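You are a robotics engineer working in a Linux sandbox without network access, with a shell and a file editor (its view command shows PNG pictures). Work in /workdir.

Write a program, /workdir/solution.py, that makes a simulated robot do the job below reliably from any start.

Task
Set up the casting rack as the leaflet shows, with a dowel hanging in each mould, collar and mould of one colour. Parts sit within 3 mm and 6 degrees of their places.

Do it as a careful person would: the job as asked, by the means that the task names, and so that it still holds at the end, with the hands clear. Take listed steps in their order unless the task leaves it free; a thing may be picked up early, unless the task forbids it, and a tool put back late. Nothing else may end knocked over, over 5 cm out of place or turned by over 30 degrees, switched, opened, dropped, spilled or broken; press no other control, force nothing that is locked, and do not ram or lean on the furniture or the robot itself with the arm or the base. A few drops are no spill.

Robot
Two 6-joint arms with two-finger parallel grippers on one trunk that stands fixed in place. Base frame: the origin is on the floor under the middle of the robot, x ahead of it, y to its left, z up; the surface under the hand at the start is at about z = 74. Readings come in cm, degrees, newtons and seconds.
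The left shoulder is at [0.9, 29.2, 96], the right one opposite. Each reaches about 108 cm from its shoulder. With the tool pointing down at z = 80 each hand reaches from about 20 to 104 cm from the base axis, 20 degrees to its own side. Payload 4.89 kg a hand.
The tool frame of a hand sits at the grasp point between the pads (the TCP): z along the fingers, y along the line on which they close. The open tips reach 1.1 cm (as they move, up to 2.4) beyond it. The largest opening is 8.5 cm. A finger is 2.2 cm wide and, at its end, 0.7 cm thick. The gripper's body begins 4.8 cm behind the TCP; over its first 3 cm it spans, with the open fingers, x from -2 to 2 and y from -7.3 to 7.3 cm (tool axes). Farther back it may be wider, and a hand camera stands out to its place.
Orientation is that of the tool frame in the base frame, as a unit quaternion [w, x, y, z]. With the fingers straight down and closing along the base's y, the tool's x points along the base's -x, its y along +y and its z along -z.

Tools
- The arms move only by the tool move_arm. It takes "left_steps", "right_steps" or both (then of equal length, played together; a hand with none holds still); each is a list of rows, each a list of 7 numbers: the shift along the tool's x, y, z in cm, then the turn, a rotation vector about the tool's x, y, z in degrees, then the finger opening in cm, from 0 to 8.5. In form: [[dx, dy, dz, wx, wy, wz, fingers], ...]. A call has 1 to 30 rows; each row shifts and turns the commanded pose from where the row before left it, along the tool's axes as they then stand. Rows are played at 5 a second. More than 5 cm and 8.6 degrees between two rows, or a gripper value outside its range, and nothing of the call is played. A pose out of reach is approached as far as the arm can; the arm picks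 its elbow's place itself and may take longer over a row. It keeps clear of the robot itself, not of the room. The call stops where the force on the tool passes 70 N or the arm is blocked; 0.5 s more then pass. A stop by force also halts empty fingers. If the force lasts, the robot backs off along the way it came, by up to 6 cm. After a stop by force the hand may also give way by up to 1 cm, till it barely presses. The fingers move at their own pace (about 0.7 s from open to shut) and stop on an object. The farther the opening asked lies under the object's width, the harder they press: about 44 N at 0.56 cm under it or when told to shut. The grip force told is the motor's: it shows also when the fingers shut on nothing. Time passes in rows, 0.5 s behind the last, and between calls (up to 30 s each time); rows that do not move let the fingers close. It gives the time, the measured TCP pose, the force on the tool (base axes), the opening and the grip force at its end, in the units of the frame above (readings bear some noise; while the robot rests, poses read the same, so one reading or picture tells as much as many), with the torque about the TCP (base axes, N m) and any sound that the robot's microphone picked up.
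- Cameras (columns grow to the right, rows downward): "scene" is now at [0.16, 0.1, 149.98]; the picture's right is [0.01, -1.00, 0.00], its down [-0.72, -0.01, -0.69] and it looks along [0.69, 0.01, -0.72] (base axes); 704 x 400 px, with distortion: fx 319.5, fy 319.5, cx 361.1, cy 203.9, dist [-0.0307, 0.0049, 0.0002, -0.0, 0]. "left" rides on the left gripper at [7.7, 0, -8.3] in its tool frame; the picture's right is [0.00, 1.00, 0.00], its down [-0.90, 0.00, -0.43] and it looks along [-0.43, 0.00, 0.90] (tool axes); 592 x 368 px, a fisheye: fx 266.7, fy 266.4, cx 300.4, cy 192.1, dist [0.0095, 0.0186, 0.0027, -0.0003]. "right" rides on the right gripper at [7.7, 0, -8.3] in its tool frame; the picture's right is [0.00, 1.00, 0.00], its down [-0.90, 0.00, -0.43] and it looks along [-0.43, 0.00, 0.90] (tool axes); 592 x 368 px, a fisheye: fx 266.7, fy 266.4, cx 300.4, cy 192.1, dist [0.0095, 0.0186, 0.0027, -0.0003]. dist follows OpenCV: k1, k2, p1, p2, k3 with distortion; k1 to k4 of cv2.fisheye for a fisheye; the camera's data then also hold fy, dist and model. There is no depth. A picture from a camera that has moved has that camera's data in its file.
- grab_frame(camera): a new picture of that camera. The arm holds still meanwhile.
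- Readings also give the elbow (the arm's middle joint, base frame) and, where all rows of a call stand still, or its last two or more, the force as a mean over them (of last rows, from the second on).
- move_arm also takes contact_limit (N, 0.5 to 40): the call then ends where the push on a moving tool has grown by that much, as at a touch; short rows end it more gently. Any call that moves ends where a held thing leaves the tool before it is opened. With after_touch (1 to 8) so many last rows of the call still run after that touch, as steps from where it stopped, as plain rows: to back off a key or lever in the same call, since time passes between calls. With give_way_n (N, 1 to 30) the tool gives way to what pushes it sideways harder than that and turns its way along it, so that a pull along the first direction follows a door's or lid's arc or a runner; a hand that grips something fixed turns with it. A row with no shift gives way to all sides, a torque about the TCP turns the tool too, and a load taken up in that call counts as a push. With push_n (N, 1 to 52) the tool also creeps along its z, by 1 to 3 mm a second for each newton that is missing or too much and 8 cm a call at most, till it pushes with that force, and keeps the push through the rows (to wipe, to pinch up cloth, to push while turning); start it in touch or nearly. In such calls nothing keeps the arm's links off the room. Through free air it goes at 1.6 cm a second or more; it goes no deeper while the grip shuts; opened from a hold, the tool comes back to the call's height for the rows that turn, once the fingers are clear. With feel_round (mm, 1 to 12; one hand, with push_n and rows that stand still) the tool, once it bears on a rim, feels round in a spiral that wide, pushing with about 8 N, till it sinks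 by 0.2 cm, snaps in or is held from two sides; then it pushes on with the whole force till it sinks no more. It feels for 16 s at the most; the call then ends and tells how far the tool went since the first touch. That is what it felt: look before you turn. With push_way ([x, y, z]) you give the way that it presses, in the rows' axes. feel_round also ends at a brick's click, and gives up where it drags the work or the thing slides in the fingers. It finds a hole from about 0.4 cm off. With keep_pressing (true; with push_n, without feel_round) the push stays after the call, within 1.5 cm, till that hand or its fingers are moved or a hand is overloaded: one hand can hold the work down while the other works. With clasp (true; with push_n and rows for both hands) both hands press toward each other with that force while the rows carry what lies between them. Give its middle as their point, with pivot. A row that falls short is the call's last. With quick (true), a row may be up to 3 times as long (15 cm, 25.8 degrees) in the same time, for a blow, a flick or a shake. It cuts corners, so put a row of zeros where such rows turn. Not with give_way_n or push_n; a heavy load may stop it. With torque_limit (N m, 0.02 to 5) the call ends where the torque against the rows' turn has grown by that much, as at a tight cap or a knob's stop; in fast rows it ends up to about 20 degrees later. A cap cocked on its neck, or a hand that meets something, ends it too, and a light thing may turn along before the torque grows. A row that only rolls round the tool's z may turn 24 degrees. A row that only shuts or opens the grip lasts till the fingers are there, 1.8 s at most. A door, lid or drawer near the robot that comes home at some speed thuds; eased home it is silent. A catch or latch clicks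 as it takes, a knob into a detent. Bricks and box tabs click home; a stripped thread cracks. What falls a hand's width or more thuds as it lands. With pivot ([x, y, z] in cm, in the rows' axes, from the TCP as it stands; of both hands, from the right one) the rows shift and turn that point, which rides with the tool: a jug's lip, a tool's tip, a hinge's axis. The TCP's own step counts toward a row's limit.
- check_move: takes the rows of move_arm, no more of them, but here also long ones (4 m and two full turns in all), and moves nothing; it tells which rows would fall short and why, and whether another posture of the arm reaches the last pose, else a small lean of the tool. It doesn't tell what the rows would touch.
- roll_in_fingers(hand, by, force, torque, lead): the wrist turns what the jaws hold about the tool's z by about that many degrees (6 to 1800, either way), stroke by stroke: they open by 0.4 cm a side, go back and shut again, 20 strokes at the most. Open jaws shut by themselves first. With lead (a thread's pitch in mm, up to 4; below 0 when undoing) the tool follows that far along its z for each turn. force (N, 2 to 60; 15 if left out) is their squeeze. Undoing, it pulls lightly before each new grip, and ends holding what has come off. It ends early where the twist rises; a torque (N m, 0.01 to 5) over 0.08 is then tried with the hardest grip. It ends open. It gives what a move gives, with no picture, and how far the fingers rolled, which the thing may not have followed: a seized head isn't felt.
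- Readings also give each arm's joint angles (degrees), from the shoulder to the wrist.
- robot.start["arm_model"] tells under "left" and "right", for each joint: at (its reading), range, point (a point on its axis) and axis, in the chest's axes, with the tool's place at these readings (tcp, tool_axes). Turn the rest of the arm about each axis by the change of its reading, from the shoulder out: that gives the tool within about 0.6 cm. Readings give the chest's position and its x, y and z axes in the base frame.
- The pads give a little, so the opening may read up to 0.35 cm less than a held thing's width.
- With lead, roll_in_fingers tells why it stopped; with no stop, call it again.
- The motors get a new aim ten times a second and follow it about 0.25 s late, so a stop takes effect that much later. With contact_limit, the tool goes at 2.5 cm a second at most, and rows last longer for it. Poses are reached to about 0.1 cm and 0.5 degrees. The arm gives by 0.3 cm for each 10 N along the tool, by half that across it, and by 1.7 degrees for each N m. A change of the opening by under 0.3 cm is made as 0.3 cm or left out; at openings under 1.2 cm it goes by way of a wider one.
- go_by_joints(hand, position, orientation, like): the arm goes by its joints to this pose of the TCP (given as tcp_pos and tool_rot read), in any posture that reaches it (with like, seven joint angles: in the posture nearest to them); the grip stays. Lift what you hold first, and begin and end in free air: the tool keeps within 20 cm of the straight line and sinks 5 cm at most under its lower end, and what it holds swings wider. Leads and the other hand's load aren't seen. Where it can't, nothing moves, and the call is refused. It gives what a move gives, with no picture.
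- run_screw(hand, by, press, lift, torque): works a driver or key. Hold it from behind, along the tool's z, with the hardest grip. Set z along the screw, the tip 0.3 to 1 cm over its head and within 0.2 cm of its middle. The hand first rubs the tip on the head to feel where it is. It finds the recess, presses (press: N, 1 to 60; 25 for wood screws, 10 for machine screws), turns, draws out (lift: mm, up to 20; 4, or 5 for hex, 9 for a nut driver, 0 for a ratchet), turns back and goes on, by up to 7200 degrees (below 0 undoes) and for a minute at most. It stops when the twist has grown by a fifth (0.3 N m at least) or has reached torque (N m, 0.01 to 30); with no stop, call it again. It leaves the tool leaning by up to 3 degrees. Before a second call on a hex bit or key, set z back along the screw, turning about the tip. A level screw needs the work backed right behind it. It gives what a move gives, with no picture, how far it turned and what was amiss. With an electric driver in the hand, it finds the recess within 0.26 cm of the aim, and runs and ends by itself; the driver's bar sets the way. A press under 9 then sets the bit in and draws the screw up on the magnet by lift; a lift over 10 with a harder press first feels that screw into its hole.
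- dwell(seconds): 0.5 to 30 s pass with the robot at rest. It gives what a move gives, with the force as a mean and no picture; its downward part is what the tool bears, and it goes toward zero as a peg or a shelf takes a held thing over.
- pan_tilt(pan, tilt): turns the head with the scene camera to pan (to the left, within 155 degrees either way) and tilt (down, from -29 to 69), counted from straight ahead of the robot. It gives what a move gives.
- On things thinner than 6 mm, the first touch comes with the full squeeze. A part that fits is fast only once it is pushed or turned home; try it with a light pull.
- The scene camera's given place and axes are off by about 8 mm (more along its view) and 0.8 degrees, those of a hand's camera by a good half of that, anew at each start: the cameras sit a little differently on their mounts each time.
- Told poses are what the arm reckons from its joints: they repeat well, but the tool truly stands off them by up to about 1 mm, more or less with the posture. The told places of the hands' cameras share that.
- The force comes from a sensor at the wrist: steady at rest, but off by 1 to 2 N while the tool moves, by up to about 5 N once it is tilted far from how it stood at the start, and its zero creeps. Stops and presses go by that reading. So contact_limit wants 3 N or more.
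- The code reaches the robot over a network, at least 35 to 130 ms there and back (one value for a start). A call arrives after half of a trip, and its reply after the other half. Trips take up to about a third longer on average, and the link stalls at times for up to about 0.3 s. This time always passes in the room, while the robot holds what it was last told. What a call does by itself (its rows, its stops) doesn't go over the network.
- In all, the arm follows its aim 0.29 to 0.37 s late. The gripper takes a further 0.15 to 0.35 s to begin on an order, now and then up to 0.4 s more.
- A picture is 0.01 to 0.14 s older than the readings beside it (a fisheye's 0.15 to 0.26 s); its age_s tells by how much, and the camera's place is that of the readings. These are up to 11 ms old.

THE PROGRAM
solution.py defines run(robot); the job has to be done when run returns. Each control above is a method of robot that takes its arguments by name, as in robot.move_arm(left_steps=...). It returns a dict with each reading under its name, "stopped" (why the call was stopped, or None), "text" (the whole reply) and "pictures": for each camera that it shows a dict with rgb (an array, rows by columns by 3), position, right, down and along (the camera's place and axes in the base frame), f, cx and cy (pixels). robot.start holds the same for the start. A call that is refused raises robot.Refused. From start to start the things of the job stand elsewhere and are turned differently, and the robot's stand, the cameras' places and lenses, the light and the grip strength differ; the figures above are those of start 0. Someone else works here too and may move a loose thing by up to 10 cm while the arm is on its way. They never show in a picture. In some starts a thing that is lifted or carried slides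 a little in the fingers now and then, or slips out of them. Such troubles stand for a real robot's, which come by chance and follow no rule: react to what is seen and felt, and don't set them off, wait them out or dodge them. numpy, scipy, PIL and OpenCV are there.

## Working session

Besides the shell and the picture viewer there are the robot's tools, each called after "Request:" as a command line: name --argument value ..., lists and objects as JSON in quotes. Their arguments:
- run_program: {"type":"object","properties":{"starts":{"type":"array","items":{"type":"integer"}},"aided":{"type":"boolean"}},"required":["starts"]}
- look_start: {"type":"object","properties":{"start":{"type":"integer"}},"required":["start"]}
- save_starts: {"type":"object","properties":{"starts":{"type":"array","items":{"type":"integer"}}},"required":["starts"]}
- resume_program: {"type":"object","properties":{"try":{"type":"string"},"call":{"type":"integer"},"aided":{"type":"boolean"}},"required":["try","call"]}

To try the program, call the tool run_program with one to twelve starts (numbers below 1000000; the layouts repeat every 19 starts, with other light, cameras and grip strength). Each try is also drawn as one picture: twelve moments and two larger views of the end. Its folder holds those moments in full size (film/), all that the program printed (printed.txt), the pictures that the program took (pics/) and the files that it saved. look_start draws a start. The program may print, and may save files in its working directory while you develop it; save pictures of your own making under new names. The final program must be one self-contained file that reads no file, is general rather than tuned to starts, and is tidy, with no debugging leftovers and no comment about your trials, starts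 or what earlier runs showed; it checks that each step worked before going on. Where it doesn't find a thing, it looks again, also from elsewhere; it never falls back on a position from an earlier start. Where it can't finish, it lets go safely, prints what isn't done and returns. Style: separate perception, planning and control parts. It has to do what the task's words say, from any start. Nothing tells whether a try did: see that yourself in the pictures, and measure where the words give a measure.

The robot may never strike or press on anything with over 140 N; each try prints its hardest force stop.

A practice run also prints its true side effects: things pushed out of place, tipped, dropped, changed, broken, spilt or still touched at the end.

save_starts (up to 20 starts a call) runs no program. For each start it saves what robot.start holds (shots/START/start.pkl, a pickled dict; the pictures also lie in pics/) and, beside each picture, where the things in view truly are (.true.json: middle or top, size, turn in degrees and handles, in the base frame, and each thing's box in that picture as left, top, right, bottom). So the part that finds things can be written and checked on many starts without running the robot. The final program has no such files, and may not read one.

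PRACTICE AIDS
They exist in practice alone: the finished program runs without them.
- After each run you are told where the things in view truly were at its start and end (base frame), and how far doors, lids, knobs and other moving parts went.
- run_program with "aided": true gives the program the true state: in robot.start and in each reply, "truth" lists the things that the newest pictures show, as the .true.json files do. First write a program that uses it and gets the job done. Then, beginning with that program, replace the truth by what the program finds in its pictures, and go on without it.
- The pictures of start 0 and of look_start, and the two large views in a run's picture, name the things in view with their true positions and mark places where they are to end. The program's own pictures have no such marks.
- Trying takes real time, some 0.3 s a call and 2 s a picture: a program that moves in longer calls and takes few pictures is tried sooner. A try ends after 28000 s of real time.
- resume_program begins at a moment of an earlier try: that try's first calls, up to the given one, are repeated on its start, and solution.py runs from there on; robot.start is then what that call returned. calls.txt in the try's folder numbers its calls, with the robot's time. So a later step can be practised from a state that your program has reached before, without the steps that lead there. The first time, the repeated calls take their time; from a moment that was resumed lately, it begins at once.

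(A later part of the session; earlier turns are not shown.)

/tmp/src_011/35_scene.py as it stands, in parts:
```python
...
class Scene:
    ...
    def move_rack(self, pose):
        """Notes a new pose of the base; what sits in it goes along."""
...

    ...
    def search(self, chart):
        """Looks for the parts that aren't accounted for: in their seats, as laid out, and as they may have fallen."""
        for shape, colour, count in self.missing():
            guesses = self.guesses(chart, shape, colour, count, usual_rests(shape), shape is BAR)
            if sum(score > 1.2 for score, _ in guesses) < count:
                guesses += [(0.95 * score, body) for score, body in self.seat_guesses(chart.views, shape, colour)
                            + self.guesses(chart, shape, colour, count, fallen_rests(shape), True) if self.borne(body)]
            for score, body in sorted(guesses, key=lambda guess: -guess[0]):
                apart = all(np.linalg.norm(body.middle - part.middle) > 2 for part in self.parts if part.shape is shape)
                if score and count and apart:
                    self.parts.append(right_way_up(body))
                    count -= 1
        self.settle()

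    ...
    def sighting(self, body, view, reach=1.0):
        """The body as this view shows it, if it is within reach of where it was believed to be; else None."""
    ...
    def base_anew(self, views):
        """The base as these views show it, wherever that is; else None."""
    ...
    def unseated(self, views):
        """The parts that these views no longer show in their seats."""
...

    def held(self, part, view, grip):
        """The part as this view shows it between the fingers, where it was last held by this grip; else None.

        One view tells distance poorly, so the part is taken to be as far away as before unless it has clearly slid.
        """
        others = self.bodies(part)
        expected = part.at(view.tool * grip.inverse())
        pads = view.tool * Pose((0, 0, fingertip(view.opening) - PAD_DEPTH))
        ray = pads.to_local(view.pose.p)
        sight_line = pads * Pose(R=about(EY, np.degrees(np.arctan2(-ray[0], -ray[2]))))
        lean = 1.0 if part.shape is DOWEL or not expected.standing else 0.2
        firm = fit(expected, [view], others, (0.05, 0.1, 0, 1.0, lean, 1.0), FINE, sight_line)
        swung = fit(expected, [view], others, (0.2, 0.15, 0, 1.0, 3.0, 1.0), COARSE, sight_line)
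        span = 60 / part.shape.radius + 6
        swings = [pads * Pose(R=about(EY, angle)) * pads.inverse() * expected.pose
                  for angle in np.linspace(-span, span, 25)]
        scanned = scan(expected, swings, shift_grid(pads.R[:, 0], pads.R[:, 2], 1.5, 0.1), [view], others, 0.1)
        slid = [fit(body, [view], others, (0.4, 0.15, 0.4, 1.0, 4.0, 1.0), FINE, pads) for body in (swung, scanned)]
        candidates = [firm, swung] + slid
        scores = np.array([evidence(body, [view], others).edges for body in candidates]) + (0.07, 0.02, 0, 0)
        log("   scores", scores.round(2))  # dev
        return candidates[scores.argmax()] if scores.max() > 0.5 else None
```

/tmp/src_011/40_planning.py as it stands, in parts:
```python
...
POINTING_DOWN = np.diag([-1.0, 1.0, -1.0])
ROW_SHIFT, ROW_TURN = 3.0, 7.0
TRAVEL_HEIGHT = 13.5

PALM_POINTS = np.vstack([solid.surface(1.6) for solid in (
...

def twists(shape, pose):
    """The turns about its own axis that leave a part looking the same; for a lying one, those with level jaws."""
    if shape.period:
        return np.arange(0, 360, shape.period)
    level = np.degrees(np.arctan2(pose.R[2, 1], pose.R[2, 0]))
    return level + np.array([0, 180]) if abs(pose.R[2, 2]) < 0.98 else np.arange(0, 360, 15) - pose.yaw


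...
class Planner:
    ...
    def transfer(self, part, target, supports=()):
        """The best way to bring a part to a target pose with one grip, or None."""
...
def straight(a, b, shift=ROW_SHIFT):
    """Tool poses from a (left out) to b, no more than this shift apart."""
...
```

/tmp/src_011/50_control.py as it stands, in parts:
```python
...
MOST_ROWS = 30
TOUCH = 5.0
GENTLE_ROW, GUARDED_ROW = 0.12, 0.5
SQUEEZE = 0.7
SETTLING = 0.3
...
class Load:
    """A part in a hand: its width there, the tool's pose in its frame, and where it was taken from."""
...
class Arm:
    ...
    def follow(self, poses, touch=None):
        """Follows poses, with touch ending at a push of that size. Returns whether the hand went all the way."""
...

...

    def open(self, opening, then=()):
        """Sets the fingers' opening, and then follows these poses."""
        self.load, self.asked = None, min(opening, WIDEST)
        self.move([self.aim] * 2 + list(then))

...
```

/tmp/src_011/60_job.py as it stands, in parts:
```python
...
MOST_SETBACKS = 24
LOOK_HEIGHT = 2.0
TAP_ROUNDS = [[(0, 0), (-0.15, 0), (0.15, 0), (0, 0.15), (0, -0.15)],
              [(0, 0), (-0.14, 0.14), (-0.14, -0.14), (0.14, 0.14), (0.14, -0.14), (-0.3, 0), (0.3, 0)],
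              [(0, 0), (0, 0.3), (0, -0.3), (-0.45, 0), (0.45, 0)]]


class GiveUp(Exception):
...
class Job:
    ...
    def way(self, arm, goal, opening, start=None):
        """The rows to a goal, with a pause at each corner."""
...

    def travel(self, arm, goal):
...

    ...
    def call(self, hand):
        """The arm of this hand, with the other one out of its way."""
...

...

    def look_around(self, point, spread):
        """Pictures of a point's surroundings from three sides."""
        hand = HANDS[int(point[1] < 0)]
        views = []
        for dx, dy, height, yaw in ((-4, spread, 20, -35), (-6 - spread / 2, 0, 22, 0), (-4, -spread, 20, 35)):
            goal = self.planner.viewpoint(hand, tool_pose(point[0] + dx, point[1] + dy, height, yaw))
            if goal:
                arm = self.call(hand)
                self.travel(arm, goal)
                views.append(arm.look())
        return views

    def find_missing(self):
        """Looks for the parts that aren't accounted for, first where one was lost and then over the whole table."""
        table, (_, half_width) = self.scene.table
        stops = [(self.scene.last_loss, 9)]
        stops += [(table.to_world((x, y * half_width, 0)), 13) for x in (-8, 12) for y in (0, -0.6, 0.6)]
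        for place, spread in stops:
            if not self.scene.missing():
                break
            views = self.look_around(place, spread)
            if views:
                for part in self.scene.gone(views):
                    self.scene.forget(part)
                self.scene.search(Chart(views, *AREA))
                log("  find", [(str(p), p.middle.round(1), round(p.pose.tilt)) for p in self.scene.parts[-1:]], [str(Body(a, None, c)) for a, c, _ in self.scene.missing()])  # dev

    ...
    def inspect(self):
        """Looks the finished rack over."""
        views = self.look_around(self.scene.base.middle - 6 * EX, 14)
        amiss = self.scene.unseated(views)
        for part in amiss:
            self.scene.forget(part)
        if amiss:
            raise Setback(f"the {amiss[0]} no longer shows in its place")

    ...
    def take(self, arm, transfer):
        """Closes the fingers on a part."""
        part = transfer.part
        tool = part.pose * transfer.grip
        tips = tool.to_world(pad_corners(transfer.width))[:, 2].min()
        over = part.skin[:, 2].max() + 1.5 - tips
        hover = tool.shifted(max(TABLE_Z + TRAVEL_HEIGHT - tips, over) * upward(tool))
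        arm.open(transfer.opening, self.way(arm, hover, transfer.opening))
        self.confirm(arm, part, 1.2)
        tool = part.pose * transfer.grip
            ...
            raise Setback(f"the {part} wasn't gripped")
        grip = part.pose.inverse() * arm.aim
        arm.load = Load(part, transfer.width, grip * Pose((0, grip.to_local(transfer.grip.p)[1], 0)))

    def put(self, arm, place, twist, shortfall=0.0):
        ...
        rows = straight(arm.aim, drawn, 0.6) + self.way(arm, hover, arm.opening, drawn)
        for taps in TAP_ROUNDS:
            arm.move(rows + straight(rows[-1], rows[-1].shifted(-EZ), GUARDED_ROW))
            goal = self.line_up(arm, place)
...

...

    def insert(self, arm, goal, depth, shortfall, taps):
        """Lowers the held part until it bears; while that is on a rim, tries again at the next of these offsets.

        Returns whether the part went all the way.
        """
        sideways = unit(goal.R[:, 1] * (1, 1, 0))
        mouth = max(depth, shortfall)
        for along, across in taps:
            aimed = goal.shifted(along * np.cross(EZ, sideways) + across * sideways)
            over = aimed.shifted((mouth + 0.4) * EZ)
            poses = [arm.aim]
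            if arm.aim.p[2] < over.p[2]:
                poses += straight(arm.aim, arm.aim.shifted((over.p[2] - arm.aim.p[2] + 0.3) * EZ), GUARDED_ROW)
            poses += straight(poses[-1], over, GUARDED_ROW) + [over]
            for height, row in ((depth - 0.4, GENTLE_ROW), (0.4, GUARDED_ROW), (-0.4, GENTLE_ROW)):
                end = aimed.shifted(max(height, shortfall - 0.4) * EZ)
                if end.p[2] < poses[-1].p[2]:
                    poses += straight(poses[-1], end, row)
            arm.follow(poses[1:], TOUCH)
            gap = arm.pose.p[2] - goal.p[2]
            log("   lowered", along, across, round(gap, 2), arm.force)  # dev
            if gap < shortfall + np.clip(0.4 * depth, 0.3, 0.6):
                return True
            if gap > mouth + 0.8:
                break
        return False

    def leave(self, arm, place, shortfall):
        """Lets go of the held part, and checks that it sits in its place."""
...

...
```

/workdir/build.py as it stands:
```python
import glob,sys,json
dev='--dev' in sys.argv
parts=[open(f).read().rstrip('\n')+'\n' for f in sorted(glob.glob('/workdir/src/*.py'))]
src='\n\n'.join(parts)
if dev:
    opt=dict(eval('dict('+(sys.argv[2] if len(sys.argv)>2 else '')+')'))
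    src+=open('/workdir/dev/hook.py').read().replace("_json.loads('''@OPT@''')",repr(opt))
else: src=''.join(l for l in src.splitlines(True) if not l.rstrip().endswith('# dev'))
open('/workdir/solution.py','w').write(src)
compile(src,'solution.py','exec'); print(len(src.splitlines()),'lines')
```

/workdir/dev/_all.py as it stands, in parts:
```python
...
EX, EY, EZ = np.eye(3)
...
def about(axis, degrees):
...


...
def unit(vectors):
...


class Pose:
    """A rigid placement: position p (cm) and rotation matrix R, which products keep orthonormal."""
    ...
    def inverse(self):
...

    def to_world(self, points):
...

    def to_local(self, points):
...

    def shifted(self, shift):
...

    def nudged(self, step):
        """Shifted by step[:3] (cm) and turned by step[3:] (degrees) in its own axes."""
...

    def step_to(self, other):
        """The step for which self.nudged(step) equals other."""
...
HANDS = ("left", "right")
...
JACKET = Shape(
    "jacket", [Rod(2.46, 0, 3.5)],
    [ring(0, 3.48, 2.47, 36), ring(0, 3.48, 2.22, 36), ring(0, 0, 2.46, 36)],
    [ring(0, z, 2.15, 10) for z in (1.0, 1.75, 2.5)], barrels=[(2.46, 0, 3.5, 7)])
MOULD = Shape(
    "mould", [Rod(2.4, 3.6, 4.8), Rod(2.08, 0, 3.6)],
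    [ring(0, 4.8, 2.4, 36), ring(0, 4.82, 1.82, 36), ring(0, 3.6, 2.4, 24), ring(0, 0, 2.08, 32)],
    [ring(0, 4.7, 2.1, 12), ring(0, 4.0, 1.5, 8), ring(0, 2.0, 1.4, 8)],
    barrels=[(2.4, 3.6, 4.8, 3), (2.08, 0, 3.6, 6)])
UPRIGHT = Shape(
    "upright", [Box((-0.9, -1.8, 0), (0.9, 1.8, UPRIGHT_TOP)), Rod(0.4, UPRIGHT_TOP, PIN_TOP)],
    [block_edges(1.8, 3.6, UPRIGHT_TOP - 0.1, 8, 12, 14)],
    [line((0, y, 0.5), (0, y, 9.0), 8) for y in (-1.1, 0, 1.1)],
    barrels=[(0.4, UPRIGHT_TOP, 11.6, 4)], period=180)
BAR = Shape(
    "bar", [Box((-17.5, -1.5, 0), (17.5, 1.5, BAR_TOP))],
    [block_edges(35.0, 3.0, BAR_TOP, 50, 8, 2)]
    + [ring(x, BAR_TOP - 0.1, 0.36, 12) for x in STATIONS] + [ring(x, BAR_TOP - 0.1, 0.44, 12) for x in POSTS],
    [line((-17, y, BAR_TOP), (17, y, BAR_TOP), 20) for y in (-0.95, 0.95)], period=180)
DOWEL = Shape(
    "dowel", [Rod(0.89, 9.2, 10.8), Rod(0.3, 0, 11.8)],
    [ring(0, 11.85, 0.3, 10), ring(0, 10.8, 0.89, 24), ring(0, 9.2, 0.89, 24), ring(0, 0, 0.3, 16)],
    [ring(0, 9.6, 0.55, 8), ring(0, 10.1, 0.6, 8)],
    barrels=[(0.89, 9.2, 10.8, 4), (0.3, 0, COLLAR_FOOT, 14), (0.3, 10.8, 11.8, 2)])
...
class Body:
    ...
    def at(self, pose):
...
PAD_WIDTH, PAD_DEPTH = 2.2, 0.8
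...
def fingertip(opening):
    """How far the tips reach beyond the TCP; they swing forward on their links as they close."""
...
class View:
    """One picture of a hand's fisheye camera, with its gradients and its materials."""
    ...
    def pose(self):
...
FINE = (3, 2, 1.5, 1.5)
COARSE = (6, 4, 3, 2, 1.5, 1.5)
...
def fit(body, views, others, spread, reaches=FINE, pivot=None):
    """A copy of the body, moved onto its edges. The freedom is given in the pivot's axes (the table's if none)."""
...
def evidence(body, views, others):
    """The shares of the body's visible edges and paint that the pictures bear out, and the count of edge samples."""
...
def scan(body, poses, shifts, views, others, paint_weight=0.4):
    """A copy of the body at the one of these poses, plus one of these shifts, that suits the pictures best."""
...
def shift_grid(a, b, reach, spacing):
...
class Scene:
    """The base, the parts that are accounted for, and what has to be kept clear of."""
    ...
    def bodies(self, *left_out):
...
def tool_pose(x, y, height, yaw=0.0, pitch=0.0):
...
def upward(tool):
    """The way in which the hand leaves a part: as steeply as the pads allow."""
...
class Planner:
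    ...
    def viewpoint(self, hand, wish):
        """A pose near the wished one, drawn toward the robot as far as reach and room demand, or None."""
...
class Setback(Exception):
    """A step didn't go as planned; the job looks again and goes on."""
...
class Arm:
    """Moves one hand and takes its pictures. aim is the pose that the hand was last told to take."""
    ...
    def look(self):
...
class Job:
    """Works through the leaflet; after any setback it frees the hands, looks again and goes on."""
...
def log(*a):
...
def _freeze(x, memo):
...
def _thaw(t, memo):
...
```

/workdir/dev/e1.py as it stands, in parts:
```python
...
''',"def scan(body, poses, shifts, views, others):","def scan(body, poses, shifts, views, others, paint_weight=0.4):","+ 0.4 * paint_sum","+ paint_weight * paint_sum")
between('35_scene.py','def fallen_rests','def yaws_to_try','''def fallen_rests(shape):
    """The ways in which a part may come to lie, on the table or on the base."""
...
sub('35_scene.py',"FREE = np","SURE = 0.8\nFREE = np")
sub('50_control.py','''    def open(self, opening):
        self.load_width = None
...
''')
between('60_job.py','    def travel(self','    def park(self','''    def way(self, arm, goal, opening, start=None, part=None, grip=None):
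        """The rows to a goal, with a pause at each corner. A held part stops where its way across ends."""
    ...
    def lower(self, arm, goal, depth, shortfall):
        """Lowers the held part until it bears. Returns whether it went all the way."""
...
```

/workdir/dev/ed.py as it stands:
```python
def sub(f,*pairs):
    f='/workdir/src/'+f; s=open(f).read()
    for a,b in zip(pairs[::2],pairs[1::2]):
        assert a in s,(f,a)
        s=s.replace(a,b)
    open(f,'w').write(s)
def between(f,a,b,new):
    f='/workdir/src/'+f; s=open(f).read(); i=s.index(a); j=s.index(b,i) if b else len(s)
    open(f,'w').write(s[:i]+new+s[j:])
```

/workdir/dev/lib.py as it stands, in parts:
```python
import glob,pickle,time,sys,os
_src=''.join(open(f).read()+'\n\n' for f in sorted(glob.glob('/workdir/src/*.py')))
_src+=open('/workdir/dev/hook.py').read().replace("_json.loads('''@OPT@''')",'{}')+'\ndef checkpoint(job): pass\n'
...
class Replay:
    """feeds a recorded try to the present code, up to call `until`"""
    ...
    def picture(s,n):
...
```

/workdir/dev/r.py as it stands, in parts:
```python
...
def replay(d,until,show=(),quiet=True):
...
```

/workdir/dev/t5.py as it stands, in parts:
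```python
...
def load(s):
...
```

```bash
cd /workdir; python3 - <<'E'
import sys; sys.path.insert(0,'dev')
from ed import *
# 1: lowering keeps the aim on the line
sub('50_control.py','''    def open(self, opening, then=()):''','''    def lower(self, poses, touch):
        """Follows poses that end straight downward, until a touch. The aim stays on that line, though the arm gives."""
        if not self.follow(poses, touch):
            offset = self.pose.p - poses[-1].p
            if np.hypot(*offset[:2]) < 0.4:
                self.aim = poses[-1].shifted(offset[2] * EZ)

    def open(self, opening, then=()):''',
'TOUCH = 5.0\n','TOUCH, PRESS = 5.0, 16.0\n')
# 2: insertion
between('60_job.py','    def insert(self','    def leave(self','''    def insert(self, arm, goal, depth, shortfall, taps):
        """Lowers the held part until it bears; while that is on a rim, tries again at the next of these offsets.

        A part that has entered but binds is pressed on. Returns whether it went all the way.
        """
        sideways = unit(goal.R[:, 1] * (1, 1, 0))
        mouth, home = max(depth, shortfall), shortfall + np.clip(0.4 * depth, 0.3, 0.6)
        for along, across in taps:
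            aimed = goal.shifted(along * np.cross(EZ, sideways) + across * sideways)
            over, bottom = aimed.shifted((mouth + 0.4) * EZ), aimed.shifted((shortfall - 0.4) * EZ)
            poses = [arm.aim]
            if arm.aim.p[2] < over.p[2]:
                poses += straight(arm.aim, arm.aim.shifted((over.p[2] - arm.aim.p[2] + 0.3) * EZ), GUARDED_ROW)
            poses += straight(poses[-1], over, GUARDED_ROW) + [over]
            arm.lower(poses[1:] + descent(over, bottom), TOUCH)
            gap = arm.pose.p[2] - goal.p[2]
            log("   lowered", along, across, round(gap, 2), arm.force)  # dev
            if home <= gap < depth - LEAD_IN and arm.load.part.shape in TIGHT_FITS:
                arm.lower(straight(arm.aim, bottom, GENTLE_ROW if gap < 2 else GUARDED_ROW / 2), PRESS)
                gap = arm.pose.p[2] - goal.p[2]
                log("   lowered", 9, 9, round(gap, 2), arm.force)  # dev
            if gap < home:
                return True
            if gap > mouth + 0.8:
                break
        return False

''')
sub('60_job.py','LOOK_HEIGHT = 2.0\n','LOOK_HEIGHT = 2.0\nTIGHT_FITS, LEAD_IN = (JACKET, MOULD, UPRIGHT, DOWEL), 0.14\n',
'''        for taps in TAP_ROUNDS:
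''','''        for taps in SINGLE_TAPS if part.shape is BAR else TAP_ROUNDS:
''',
'''              [(0, 0), (0, 0.3), (0, -0.3), (-0.45, 0), (0.45, 0)]]
''','''              [(0, 0), (0, 0.3), (0, -0.3), (-0.45, 0), (0.45, 0)]]
SINGLE_TAPS = [[tap] for tap in TAP_ROUNDS[0] + TAP_ROUNDS[1]]
''',
'''        grip = part.pose.inverse() * arm.aim
        arm.load = Load(part, transfer.width, grip * Pose((0, grip.to_local(transfer.grip.p)[1], 0)))
''','''        arm.load = Load(part, transfer.width, closed_grip(transfer, arm.aim))
''')
sub('40_planning.py','''def twists(shape, pose):''','''def closed_grip(transfer, tool):
    """The grip that results at this tool pose: the jaws centre and square the part, and leave the rest as it was."""
    pads = Pose((0, 0, fingertip(transfer.width) - PAD_DEPTH))
    planned = transfer.grip * pads
    step = planned.step_to(transfer.part.pose.inverse() * tool * pads)
    return planned.nudged(step * (1, 0, 1, 0, 1, 0)) * pads.inverse()


def twists(shape, pose):''')
open('src/40_planning.py','a').write('''

def descent(top, bottom):
    """Tool poses from just over a rim to just under a floor, slow where either may be met."""
    height = top.p[2] - bottom.p[2]
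    if height < 1.7:
        return straight(top, bottom, GENTLE_ROW)
    entered, near = top.shifted(-0.8 * EZ), bottom.shifted(0.8 * EZ)
    return straight(top, entered, GENTLE_ROW) + straight(entered, near, GUARDED_ROW) + straight(near, bottom, GENTLE_ROW)
''')
sub('40_planning.py','ROW_SHIFT, ROW_TURN = 3.0, 7.0\n','ROW_SHIFT, ROW_TURN = 3.0, 7.0\nGENTLE_ROW, GUARDED_ROW = 0.12, 0.5\n')
sub('50_control.py','GENTLE_ROW, GUARDED_ROW = 0.12, 0.5\n','')
# 5: search handicap
sub('35_scene.py','''guesses += [(0.95 * score, body) for''','''guesses += [(0.88 * score, body) for''')
E
cat dev/h1.py | head -40; cat dev/t5.py | head -40
```

```text
from ba import *
L=pickle.load(open('runs/005_start1/log.pkl','rb')); D=pickle.load(open('dev/D3.pkl','rb'))
ims=[]
for c,r,p,_ in L[-4:]:
    v=V(p,c); v.e=np.zeros(6); setcam(v,D); q=r['left_tool_rot']; T=Pose(r['left_tcp_pos'],Rotation.from_quat(q[1:]+q[:1]).as_matrix())
    ax=T.R[:,0] if len(ims) in(0,3) else T.R[:,1]
    if len(ims)==0: ax=T.R[:,0]
    else: ax=T.R[:,1] if len(ims)<3 else T.R[:,0]
    im=v.ortho(T.to_world([0,0,-9]),ax,T.R[:,2],26,26,15)[...,::-1].copy()
    im=np.clip(im*1.6,0,255).astype(np.uint8)
    for k in range(-12,13,2):
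        cv2.line(im,(int((k+13)*15),0),(int((k+13)*15),390 if k==0 else 12),(0,0,255),1)
    for k in range(-22,5,2): cv2.line(im,(0,int((k+22)*15)),(390 if k==0 else 12,int((k+22)*15)),(0,0,255),1)
    ims.append(im)
rows=[np.hstack(ims)]
for s in (4,5):
    L=pickle.load(open(f'runs/005_start{s}/log.pkl','rb'))
    t=[cv2.resize(p['rgb'][::-1,::-1,::-1],(390,242),interpolation=cv2.INTER_AREA) for c,r,p,_ in L[:12]]
    rows+=[np.hstack(t[i:i+4]) for i in (0,4,8)]
cv2.imwrite('v/a.png',np.vstack(rows))
from lib import *
SH={s.name:s for s in (LEVEL,JACKET,MOULD,UPRIGHT,BAR,DOWEL)}
def load(s):
    d=pickle.load(open(f'dev/scene{s}.pkl','rb'))
    sc=Scene(Body(BASE,Pose(*d['base']),'pine'))
    sc.parts=[Body(SH[n],Pose(p,R),c) for n,c,p,R in d['parts']]
    sc.table=(Pose(*d['table'][:2]),d['table'][2]); pose,(depth,width)=sc.table
    wall = plain("wall", Box((depth + 0.5, -width - 30, 0), (depth + 10, width + 30, 80)))
    sc.fixtures=[Body(LEAFLET,Pose(*d['leaf'])),Body(wall,pose)]
    sc.clutter=Clutter.__new__(Clutter); sc.clutter.origin=np.r_[AREA[0],74.]; sc.clutter.gaps=d['gaps']
    return sc
if __name__=='__main__':
  for s in map(int,sys.argv[1:]):
    sc=load(s); pl=Planner(sc)
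    for step in rack_seats(COLOURS):
        for seat in step:
            t=time.time(); tg=seat.target(sc.base)
            opts=[pl.transfer(p,tg,[x.part for x in seat.supports]) for p in sc.loose(seat.shape,seat.colour)]
            m=min([o for o in opts if o],key=lambda o:o.cost,default=None); t1=time.time()
            if not m: print(s,seat,'NONE'); p=sc.loose(seat.shape,seat.colour)[0]
            else:
                p=m.part; a=p.pose*m.grip; b=tg*Pose.flat(0,0,0,m.twist)*m.grip
                ld=p.at(m.grip.inverse())
                r=pl.route(m.hand,a.shifted(EZ*(4 if p.shape is DOWEL else 1)),b.shifted(EZ*(seat.depth+1.5)),m.width,0,p,m.grip)
                print(s,seat,m.hand[0],'c%.1f'%m.cost,'w',m.width,m.opening,waypoint(m.hand,a).round(0),waypoint(m.hand,b).round(0),'low %.1f rows %d'%((r[1][0]*ld.pose).p[2]-74,len(r[1])) if r else 'NO ROUTE','%.1f %.1f'%(t1-t,time.time()-t1))
            p.pose=tg; p.seat=seat; seat.part=p
```

```bash
cd /workdir; sed -i "s#sorted(glob.glob('/workdir/src/\*.py'))#sorted(glob.glob(os.environ.get('SRC','/workdir/src')+'/*.py'))#" dev/lib.py; cat > dev/m13.py <<'E'
# dumps the inputs of held() with the outcome of the insertion
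from r import *
import lib
out=[]
for d in sys.argv[1:]:
    h0,i0=Scene.held,Job.insert
    def held(self,part,view,grip):
        r=h0(self,part,view,grip)
        out.append(dict(run=d,n=view.n,part=lib._freeze([part,self.bodies(part),grip,view.camera,r],{}),opening=view.opening,gaps=[]))
        return r
    p0=Arm.play; G={}
    def play(self,poses,touch):
        r=p0(self,poses,touch)
        if G: out[-1]['gaps'].append(round(self.pose.p[2]-G['goal'].p[2],2))
        return r
    def ins(self,arm,goal,*a):
        G['goal']=goal
        try: return i0(self,arm,goal,*a)
        finally: G.clear()
    Scene.held,Job.insert,Arm.play=held,ins,play
    replay(d,10**6,[0])
    Scene.held,Job.insert,Arm.play=h0,i0,p0
pickle.dump(out,open('dev/held.pkl','wb')); print(len(out))
E
SRC=/tmp/src_011 python3 dev/m13.py runs/010_start5 runs/011_start1
cat > dev/m14.py <<'E'
from lib import *
import lib
np.set_printoptions(suppress=True,linewidth=200)
RS={}
def cases():
    for c in pickle.load(open('dev/held.pkl','rb')):
        part,others,grip,cam,r=lib._thaw(c['part'],{})
        R=RS.setdefault(c['run'],None) or Replay(c['run']); RS[c['run']]=R
        yield c,part,others,grip,View(R.picture(c['n'])[1],cam,c['opening']),r
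if __name__=='__main__':
  for c,part,others,grip,view,r in cases():
    expected = part.at(view.tool * grip.inverse())
    up=upward(view.tool); y=view.tool.R[:,1]
    pads=Pose(view.tool.to_world((0,0,fingertip(view.opening)-PAD_DEPTH)),np.stack([np.cross(y,up),y,up],1))
    lean = 1.0 if part.shape is DOWEL or not expected.standing else 0.2
    s=f"{c['run'][5:8]} {c['n']} {str(part)[-6:]:6} {c['gaps'][:2]}"
    def show(b):
        st=(pads.inverse()*b.pose*expected.pose.inverse()*pads); st=Pose().step_to(st)
        return f" |{evidence(b,[view],others).edges:.2f} {st[0]:5.2f} {st[1]:5.2f} {st[2]:5.2f} {st[3]:4.1f} {st[4]:4.1f}"
    s=f'{s:30}'+show(r)
    for sp,rs in (((0.05,0.1,0,.3,lean,.3),FINE),((0.3,0.1,0,.3,2,.3),COARSE),((0.3,0.1,0.4,.3,2,.3),COARSE)):
        s+=show(fit(expected,[view],others,sp,rs,pads))
    print(s)
E
python3 dev/m14.py
```

```text
Looking again: the yellow mould isn't where it was.
Looking again: the upright didn't go in.
37
010 33  level [np.float64(0.02)] |0.86  0.00  0.05  0.00 -0.2 -0.0 |0.86  0.00  0.05  0.00 -0.0 -0.0 |0.87  0.01  0.05  0.00 -0.0 -0.1 |0.80 -0.11  0.05  0.21  0.1 -0.4
010 45 jacket [np.float64(0.0)] |0.74 -0.02  0.00 -0.02  0.6 -0.0 |0.78 -0.03 -0.00  0.00  0.1 -0.1 |0.78 -0.04  0.00  0.00  0.1 -0.2 |0.79 -0.09  0.01  0.06  0.2  0.1
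010 56 jacket [np.float64(0.05)] |0.81 -0.01 -0.03 -0.00  0.4  0.0 |0.76 -0.01 -0.03  0.00  0.1  0.0 |0.83 -0.01 -0.02  0.00  0.1  0.8 |0.84 -0.04 -0.03  0.05  0.1  0.8
010 66 jacket [np.float64(0.04)] |0.77  0.02 -0.03  0.02  0.7 -0.0 |0.78  0.03 -0.02  0.00  0.2 -0.0 |0.78  0.05 -0.01  0.00  0.0  0.7 |0.80  0.00 -0.03  0.08  0.1  0.8
010 76 jacket [np.float64(0.08)] |0.87  0.10 -0.01 -0.05  4.4 -2.7 |0.57 -0.03  0.07  0.00  0.1 -0.0 |0.61 -0.02  0.10  0.00  0.3 -1.6 |0.63  0.11  0.09 -0.05  0.2 -1.9
010 86  mould [np.float64(0.01)] |0.85 -0.01  0.03 -0.00 -0.1  0.1 |0.84 -0.01  0.03  0.00  0.0  0.0 |0.84  0.00  0.04  0.00 -0.0  0.5 |0.88 -0.01  0.03  0.01 -0.0  0.3
010 108  mould [np.float64(0.08)] |0.80 -0.01  0.07 -0.01 -0.4 -0.0 |0.81 -0.03  0.07  0.00 -0.1  0.0 |0.81 -0.03  0.07  0.00 -0.2  0.0 |0.86  0.19  0.04 -0.10 -0.1 -0.7
010 121  mould [np.float64(0.04)] |0.76 -0.02  0.06 -0.02 -0.8 -0.0 |0.82 -0.04  0.05  0.00 -0.1 -0.0 |0.78 -0.06  0.05  0.00 -0.0 -0.4 |0.80 -0.04  0.05 -0.02 -0.0 -0.4
010 132  mould [np.float64(0.03)] |0.82 -0.02  0.06 -0.02 -0.4 -0.1 |0.81 -0.04  0.05  0.00 -0.0 -0.0 |0.83 -0.04  0.07  0.00 -0.0 -0.2 |0.80  0.02  0.07 -0.06 -0.0 -0.5
010 144 pright [np.float64(-0.01)] |0.95 -0.01  0.02 -0.01 -0.3  0.1 |0.95 -0.01  0.02  0.00 -0.2  0.0 |0.95 -0.01  0.02  0.00 -0.2  0.1 |0.95 -0.03  0.02  0.03 -0.2  0.0
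010 155 pright [np.float64(1.26), np.float64(1.49)] |0.91 -0.00  0.04 -0.01 -0.2  0.1 |0.90 -0.02  0.03  0.00 -0.2  0.0 |0.92  0.34  0.04  0.00 -0.3  3.5 |0.89 -0.08  0.01  0.14 -0.1  0.7
010 162 pright [np.float64(1.29), np.float64(1.52)] |0.94  0.00  0.01  0.01 -0.0  0.1 |0.94 -0.01  0.01  0.00 -0.0  0.1 |0.94  0.06  0.01  0.00 -0.0  0.8 |0.93 -0.07  0.00  0.14  0.0  0.8
010 171 pright [np.float64(1.23), np.float64(1.52)] |0.86 -0.00  0.01 -0.01 -0.1  0.1 |0.88 -0.03  0.00  0.00 -0.1  0.0 |0.89  0.31  0.02  0.00 -0.2  3.6 |0.90 -0.04 -0.00  0.11 -0.1  1.1
010 179 pright [np.float64(0.05)] |0.94  0.01 -0.02  0.06  0.3  0.1 |0.89  0.03 -0.01  0.00  0.2 -0.0 |0.93  0.22  0.00  0.00  0.1  1.5 |0.90  0.00 -0.01  0.07  0.2  0.2
010 190 pright [np.float64(0.04)] |0.93  0.00  0.04  0.02 -0.1  1.8 |0.81 -0.09  0.03  0.00 -0.1  0.2 |0.91  0.03  0.04  0.00 -0.1  2.0 |0.92 -0.20  0.02  0.09 -0.1  0.5
010 201 bar    [np.float64(0.08)] |0.94 -0.02  0.03 -0.02  0.2 -0.1 |0.94 -0.03  0.03  0.00  0.0 -0.1 |0.95 -0.03  0.03  0.00  0.0 -0.2 |0.95 -0.03  0.03  0.01  0.0 -0.2
010 213  dowel [np.float64(0.34), np.float64(0.04)] |0.92 -0.01  0.07 -0.02  0.6  0.2 |0.90 -0.06  0.08  0.00  0.5  0.0 |0.91 -0.09  0.08  0.00  0.5 -0.1 |0.89 -0.15  0.08  0.02  0.5 -0.4
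010 225  dowel [np.float64(0.45), np.float64(0.05)] |0.88 -0.00  0.04 -0.01 -0.2 -0.7 |0.90 -0.01  0.04  0.00 -0.1 -0.7 |0.88 -0.01  0.04  0.00 -0.1 -0.7 |0.88  0.00  0.04 -0.01 -0.2 -0.7
010 236  dowel [np.float64(0.25), np.float64(0.04)] |0.87 -0.00  0.03 -0.00 -1.4 -1.3 |0.84  0.00  0.01  0.00 -0.9 -1.1 |0.85 -0.00  0.01  0.00 -0.9 -1.2 |0.85  0.06  0.01 -0.05 -0.9 -1.0
010 247  dowel [np.float64(0.29), np.float64(0.03)] |0.87  0.00  0.06  0.00 -0.8  0.1 |0.87 -0.00  0.05  0.00 -0.6  0.1 |0.87 -0.00  0.05  0.00 -0.6  0.1 |0.87  0.11  0.05 -0.14 -0.6  0.4
011 34  level [np.float64(0.75), np.float64(0.82)] |0.90 -0.00  0.02 -0.00 -0.2 -0.0 |0.89 -0.00  0.02  0.00 -0.0 -0.0 |0.84 -0.02  0.02  0.00 -0.0 -1.5 |0.85 -0.04  0.02  0.03 -0.0 -1.7
011 47 jacket [np.float64(0.04)] |0.82 -0.00 -0.00 -0.00  0.2 -0.0 |0.83 -0.00  0.00  0.00  0.0  0.0 |0.80 -0.00 -0.00  0.00  0.1  0.0 |0.82  0.01  0.00 -0.02  0.0 -0.0
011 58 jacket [np.float64(0.01)] |0.84 -0.02  0.00 -0.02 -0.1  0.0 |0.87 -0.05 -0.01  0.00  0.1  0.0 |0.83 -0.03 -0.00  0.00 -0.0  1.0 |0.82 -0.08 -0.02  0.06  0.1  0.7
011 69 jacket [np.float64(0.01)] |0.81 -0.01 -0.01 -0.01  0.1 -0.0 |0.82 -0.02 -0.02  0.00  0.1 -0.0 |0.85 -0.02 -0.02  0.00  0.1 -0.2 |0.85 -0.06 -0.03  0.06  0.2 -0.3
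011 79 jacket [np.float64(0.05)] |0.86  0.00 -0.02  0.00  0.4 -0.0 |0.84 -0.00 -0.02  0.00  0.1 -0.0 |0.83  0.01  0.01  0.00 -0.1  0.5 |0.84 -0.07  0.00  0.16 -0.1  0.4
011 90  mould [np.float64(-0.1)] |0.88  0.14  0.01 -0.14 -0.2 -1.4 |0.78 -0.04  0.03  0.00  0.1  0.1 |0.77 -0.05  0.03  0.00  0.1  0.3 |0.86  0.15  0.01 -0.13 -0.1 -1.2
011 100  mould [np.float64(3.29), np.float64(-0.1)] |0.81  0.20  0.01 -0.17  1.1 -0.5 |0.70 -0.01  0.02  0.00  0.0  0.1 |0.70 -0.01  0.02  0.00  0.0  0.4 |0.76  0.15  0.02 -0.14  0.2 -0.5
011 113  mould [np.float64(0.05)] |0.83 -0.01 -0.01 -0.01  0.9 -0.0 |0.81 -0.03 -0.01  0.00  0.2 -0.0 |0.79 -0.04  0.00  0.00  0.1 -0.4 |0.79 -0.07  0.00  0.02  0.0 -0.4
011 123  mould [np.float64(0.09)] |0.83 -0.01  0.00 -0.01  0.3 -0.1 |0.78 -0.03  0.02  0.00  0.0 -0.1 |0.77 -0.03  0.02  0.00  0.0 -0.3 |0.79 -0.04  0.02  0.01  0.0 -0.3
011 134 pright []              |0.87 -0.02  0.02 -0.03  0.1  0.2 |0.83 -0.05  0.01  0.00  0.0  0.2 |0.90  0.07  0.02  0.00  0.0  1.3 |0.92 -0.03  0.02  0.10  0.0  0.9
011 136 pright [np.float64(0.01)] |0.84 -0.00  0.01 -0.00  0.1  0.1 |0.83 -0.01  0.00  0.00  0.0  0.1 |0.83 -0.01  0.00  0.00  0.0  0.2 |0.88 -0.18 -0.00  0.17 -0.0 -0.6
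011 146 pright [np.float64(0.04)] |0.93 -0.01  0.01 -0.01 -0.1  0.1 |0.95 -0.02  0.01  0.00 -0.1  0.1 |0.93 -0.03  0.01  0.00 -0.1  0.1 |0.95 -0.12  0.01  0.09 -0.1 -0.3
011 156 bar    [np.float64(0.05)] |0.95  0.00  0.00  0.00  0.1 -0.0 |0.94 -0.00  0.00  0.00  0.0 -0.0 |0.95 -0.00  0.00  0.00  0.0 -0.1 |0.94 -0.01  0.00  0.03  0.0 -0.1
011 168  dowel [np.float64(0.2), np.float64(0.0)] |0.91 -0.01  0.01 -0.02 -0.1 -1.6 |0.91 -0.02  0.01  0.00 -0.0 -1.7 |0.91 -0.03  0.01  0.00 -0.0 -1.7 |0.91  0.13  0.01 -0.11 -0.0 -1.3
011 180  dowel [np.float64(0.35), np.float64(0.01)] |0.88  0.00 -0.01  0.00 -0.0  0.6 |0.88  0.00 -0.01  0.00 -0.0  0.6 |0.87  0.00 -0.01  0.00 -0.0  0.6 |0.88  0.11 -0.00 -0.10 -0.0  0.9
011 191  dowel [np.float64(0.07), np.float64(-0.01)] |0.87 -0.00  0.00 -0.01  0.2 -2.3 |0.71 -0.01  0.01  0.00  0.1 -0.2 |0.86 -0.01  0.01  0.00  0.1 -2.3 |0.87  0.13  0.01 -0.08  0.1 -1.9
011 202  dowel [np.float64(0.37), np.float64(0.03)] |0.81 -0.03  0.00 -0.04 -0.3  0.4 |0.80 -0.06 -0.00  0.00 -0.1  0.3 |0.80 -0.07 -0.00  0.00 -0.2  0.3 |0.83  0.09  0.00 -0.16 -0.2  0.8
```

```bash
cd /workdir; python3 - <<'E'
import sys; sys.path.insert(0,'dev')
from ed import *
between('35_scene.py','    def held(self',None,'''    def held(self, part, view, grip):
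        """The part as this view shows it between the fingers, where it was last held by this grip; else None.

        One view tells distance poorly, so the part is taken to be as far away as before unless it has clearly slid.
        """
        others = self.bodies(part)
        expected = part.at(view.tool * grip.inverse())
        pads = view.tool * Pose((0, 0, fingertip(view.opening) - PAD_DEPTH))
        ray = pads.to_local(view.pose.p)
        sight_line = pads * Pose(R=about(EY, np.degrees(np.arctan2(-ray[0], -ray[2]))))
        lean = 1.0 if part.shape is DOWEL or not expected.standing else 0.2
        firm = fit(expected, [view], others, (0.05, 0.1, 0.15, 0.4, lean, 0.4), FINE, sight_line)
        swung = fit(expected, [view], others, (0.05, 0.1, 0.15, 0.4, 3.0, 0.4), COARSE, sight_line)
        span = 60 / part.shape.radius + 6
        swings = [pads * Pose(R=about(EY, angle)) * pads.inverse() * expected.pose
                  for angle in np.linspace(-span, span, 25)]
        scanned = scan(expected, swings, shift_grid(pads.R[:, 0], pads.R[:, 2], 1.5, 0.1), [view], others, 0.1)
        slid = [fit(body, [view], others, (0.4, 0.15, 0.4, 1.5, 4.0, 1.0), reaches, pads)
                for body, reaches in ((swung, COARSE), (scanned, FINE))]
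        candidates = [firm, swung] + slid
        scores = np.array([evidence(body, [view], others).edges for body in candidates]) + (0.07, 0.03, 0, 0)
        log("   scores", scores.round(2))  # dev
        seen = candidates[scores.argmax()]
        aside, _, away = sight_line.to_local(seen.pose.to_world(expected.pose.to_local(pads.p)))
        if abs(aside) < 0.12 and abs(away) < 0.35:
            seen.pose = seen.pose.shifted(-away * sight_line.R[:, 2])
        return seen if scores.max() > 0.5 else None
''')
sub('60_job.py','''        views = self.look_around(self.scene.base.middle - 6 * EX, 14)
        amiss = self.scene.unseated(views)
''','''        x, y, _ = self.scene.base.middle
        views = self.look_from([tool_pose(x - 12, y + aside, 24, pitch=25) for aside in (9, -9)])
        base = self.scene.sighting(self.scene.base, views[-1], 0.5) or self.scene.base_anew(views) if views else None
        if not base:
            raise Setback("the base doesn't show")
        self.scene.move_rack(base.pose)
        amiss = self.scene.unseated(views)
''')
between('60_job.py','    def look_around(self','    def find_missing','''    def look_from(self, wishes):
        """Pictures from as near to these tool poses as the nearer hand gets."""
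        hand = HANDS[int(sum(wish.p[1] for wish in wishes) < 0)]
        views = []
        for goal in filter(None, [self.planner.viewpoint(hand, wish) for wish in wishes]):
            arm = self.call(hand)
            self.travel(arm, goal)
            views.append(arm.look())
        return views

    def look_around(self, point, spread):
        """Pictures of a point's surroundings from three sides."""
        stances = ((-4, spread, 20, -35), (-6 - spread / 2, 0, 22, 0), (-4, -spread, 20, 35))
        return self.look_from([tool_pose(point[0] + dx, point[1] + dy, height, yaw) for dx, dy, height, yaw in stances])

''')
E
cat > dev/m15.py <<'E'
from m14 import *
lib.log=lambda *a:None
for c,part,others,grip,view,r in cases():
    expected = part.at(view.tool * grip.inverse())
    up=upward(view.tool); y=view.tool.R[:,1]
    pads=Pose(view.tool.to_world((0,0,fingertip(view.opening)-PAD_DEPTH)),np.stack([np.cross(y,up),y,up],1))
    sc=Scene.__new__(Scene); sc.bodies=lambda *a:others
    s=f"{c['run'][5:8]} {c['n']} {str(part)[-6:]:6} {np.array(c['gaps'][:2])}"
    def show(b):
        st=(pads.inverse()*b.pose*expected.pose.inverse()*pads); st=Pose().step_to(st)
        return f" |{evidence(b,[view],others).edges:.2f} {st[0]:5.2f} {st[1]:5.2f} {st[2]:5.2f} {st[3]:4.1f} {st[4]:4.1f}"
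    n=sc.held(part,view,grip); d=(n.pose.p-r.pose.p)
    if np.abs(d).max()>.06: print(f'{s:30}'+show(r)+show(n),d.round(2))
E
python3 dev/m15.py
```

```text
010 76 jacket [0.08]           |0.87  0.10 -0.01 -0.05  4.4 -2.7 |0.85 -0.01  0.00 -0.03  4.2 -2.8 [-0.05  0.09  0.02]
010 190 pright [0.04]          |0.93  0.00  0.04  0.02 -0.1  1.8 |0.76  0.01  0.02  0.04 -0.0  0.1 [ 0.26 -0.01  0.01]
011 90  mould [-0.1]           |0.88  0.14  0.01 -0.14 -0.2 -1.4 |0.74 -0.01  0.02 -0.02  0.1 -0.1 [-0.21 -0.17  0.12]
011 100  mould [ 3.29 -0.1 ]   |0.81  0.20  0.01 -0.17  1.1 -0.5 |0.70 -0.00  0.02 -0.00  0.2 -0.1 [-0.12 -0.21  0.17]
```

```bash
cd /workdir; python3 - <<'E'
import sys; sys.path.insert(0,'dev')
from ed import *
between('35_scene.py','        aside, _, away =','        return seen if scores.max','''        aside = sight_line.to_local(seen.pose.to_world(expected.pose.to_local(pads.p)))[0]
        rise, bearing = seen.pose.p[2] - expected.pose.p[2], seen.pose.p - view.pose.p
        if abs(aside) < 0.12 and abs(rise) < 0.3:
            seen.pose = seen.pose.shifted(-rise * unit(bearing) / min(unit(bearing)[2], -0.5))
''')
sub('35_scene.py','One view tells distance poorly, so the part is taken to be as far away as before unless it has clearly slid.','One view tells distance poorly, so its foot is taken to be as high as before unless it has clearly slid.')
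E
python3 dev/m15.py; python3 build.py --dev
```

```text
010 76 jacket [0.08]           |0.87  0.10 -0.01 -0.05  4.4 -2.7 |0.81  0.02 -0.00 -0.02  4.2 -2.8 [-0.04  0.06  0.03]
010 108  mould [0.08]          |0.80 -0.01  0.07 -0.01 -0.4 -0.0 |0.85  0.08  0.04 -0.00 -0.1 -0.1 [0.08 0.06 0.01]
010 190 pright [0.04]          |0.93  0.00  0.04  0.02 -0.1  1.8 |0.85 -0.14  0.02  0.00 -0.0  0.1 [ 0.11 -0.01 -0.03]
011 90  mould [-0.1]           |0.88  0.14  0.01 -0.14 -0.2 -1.4 |0.83  0.02  0.01  0.00  0.1 -0.1 [-0.19 -0.14  0.14]
011 100  mould [ 3.29 -0.1 ]   |0.81  0.20  0.01 -0.17  1.1 -0.5 |0.80  0.04  0.01  0.00  0.2 -0.1 [-0.09 -0.18  0.17]
2027 lines
```

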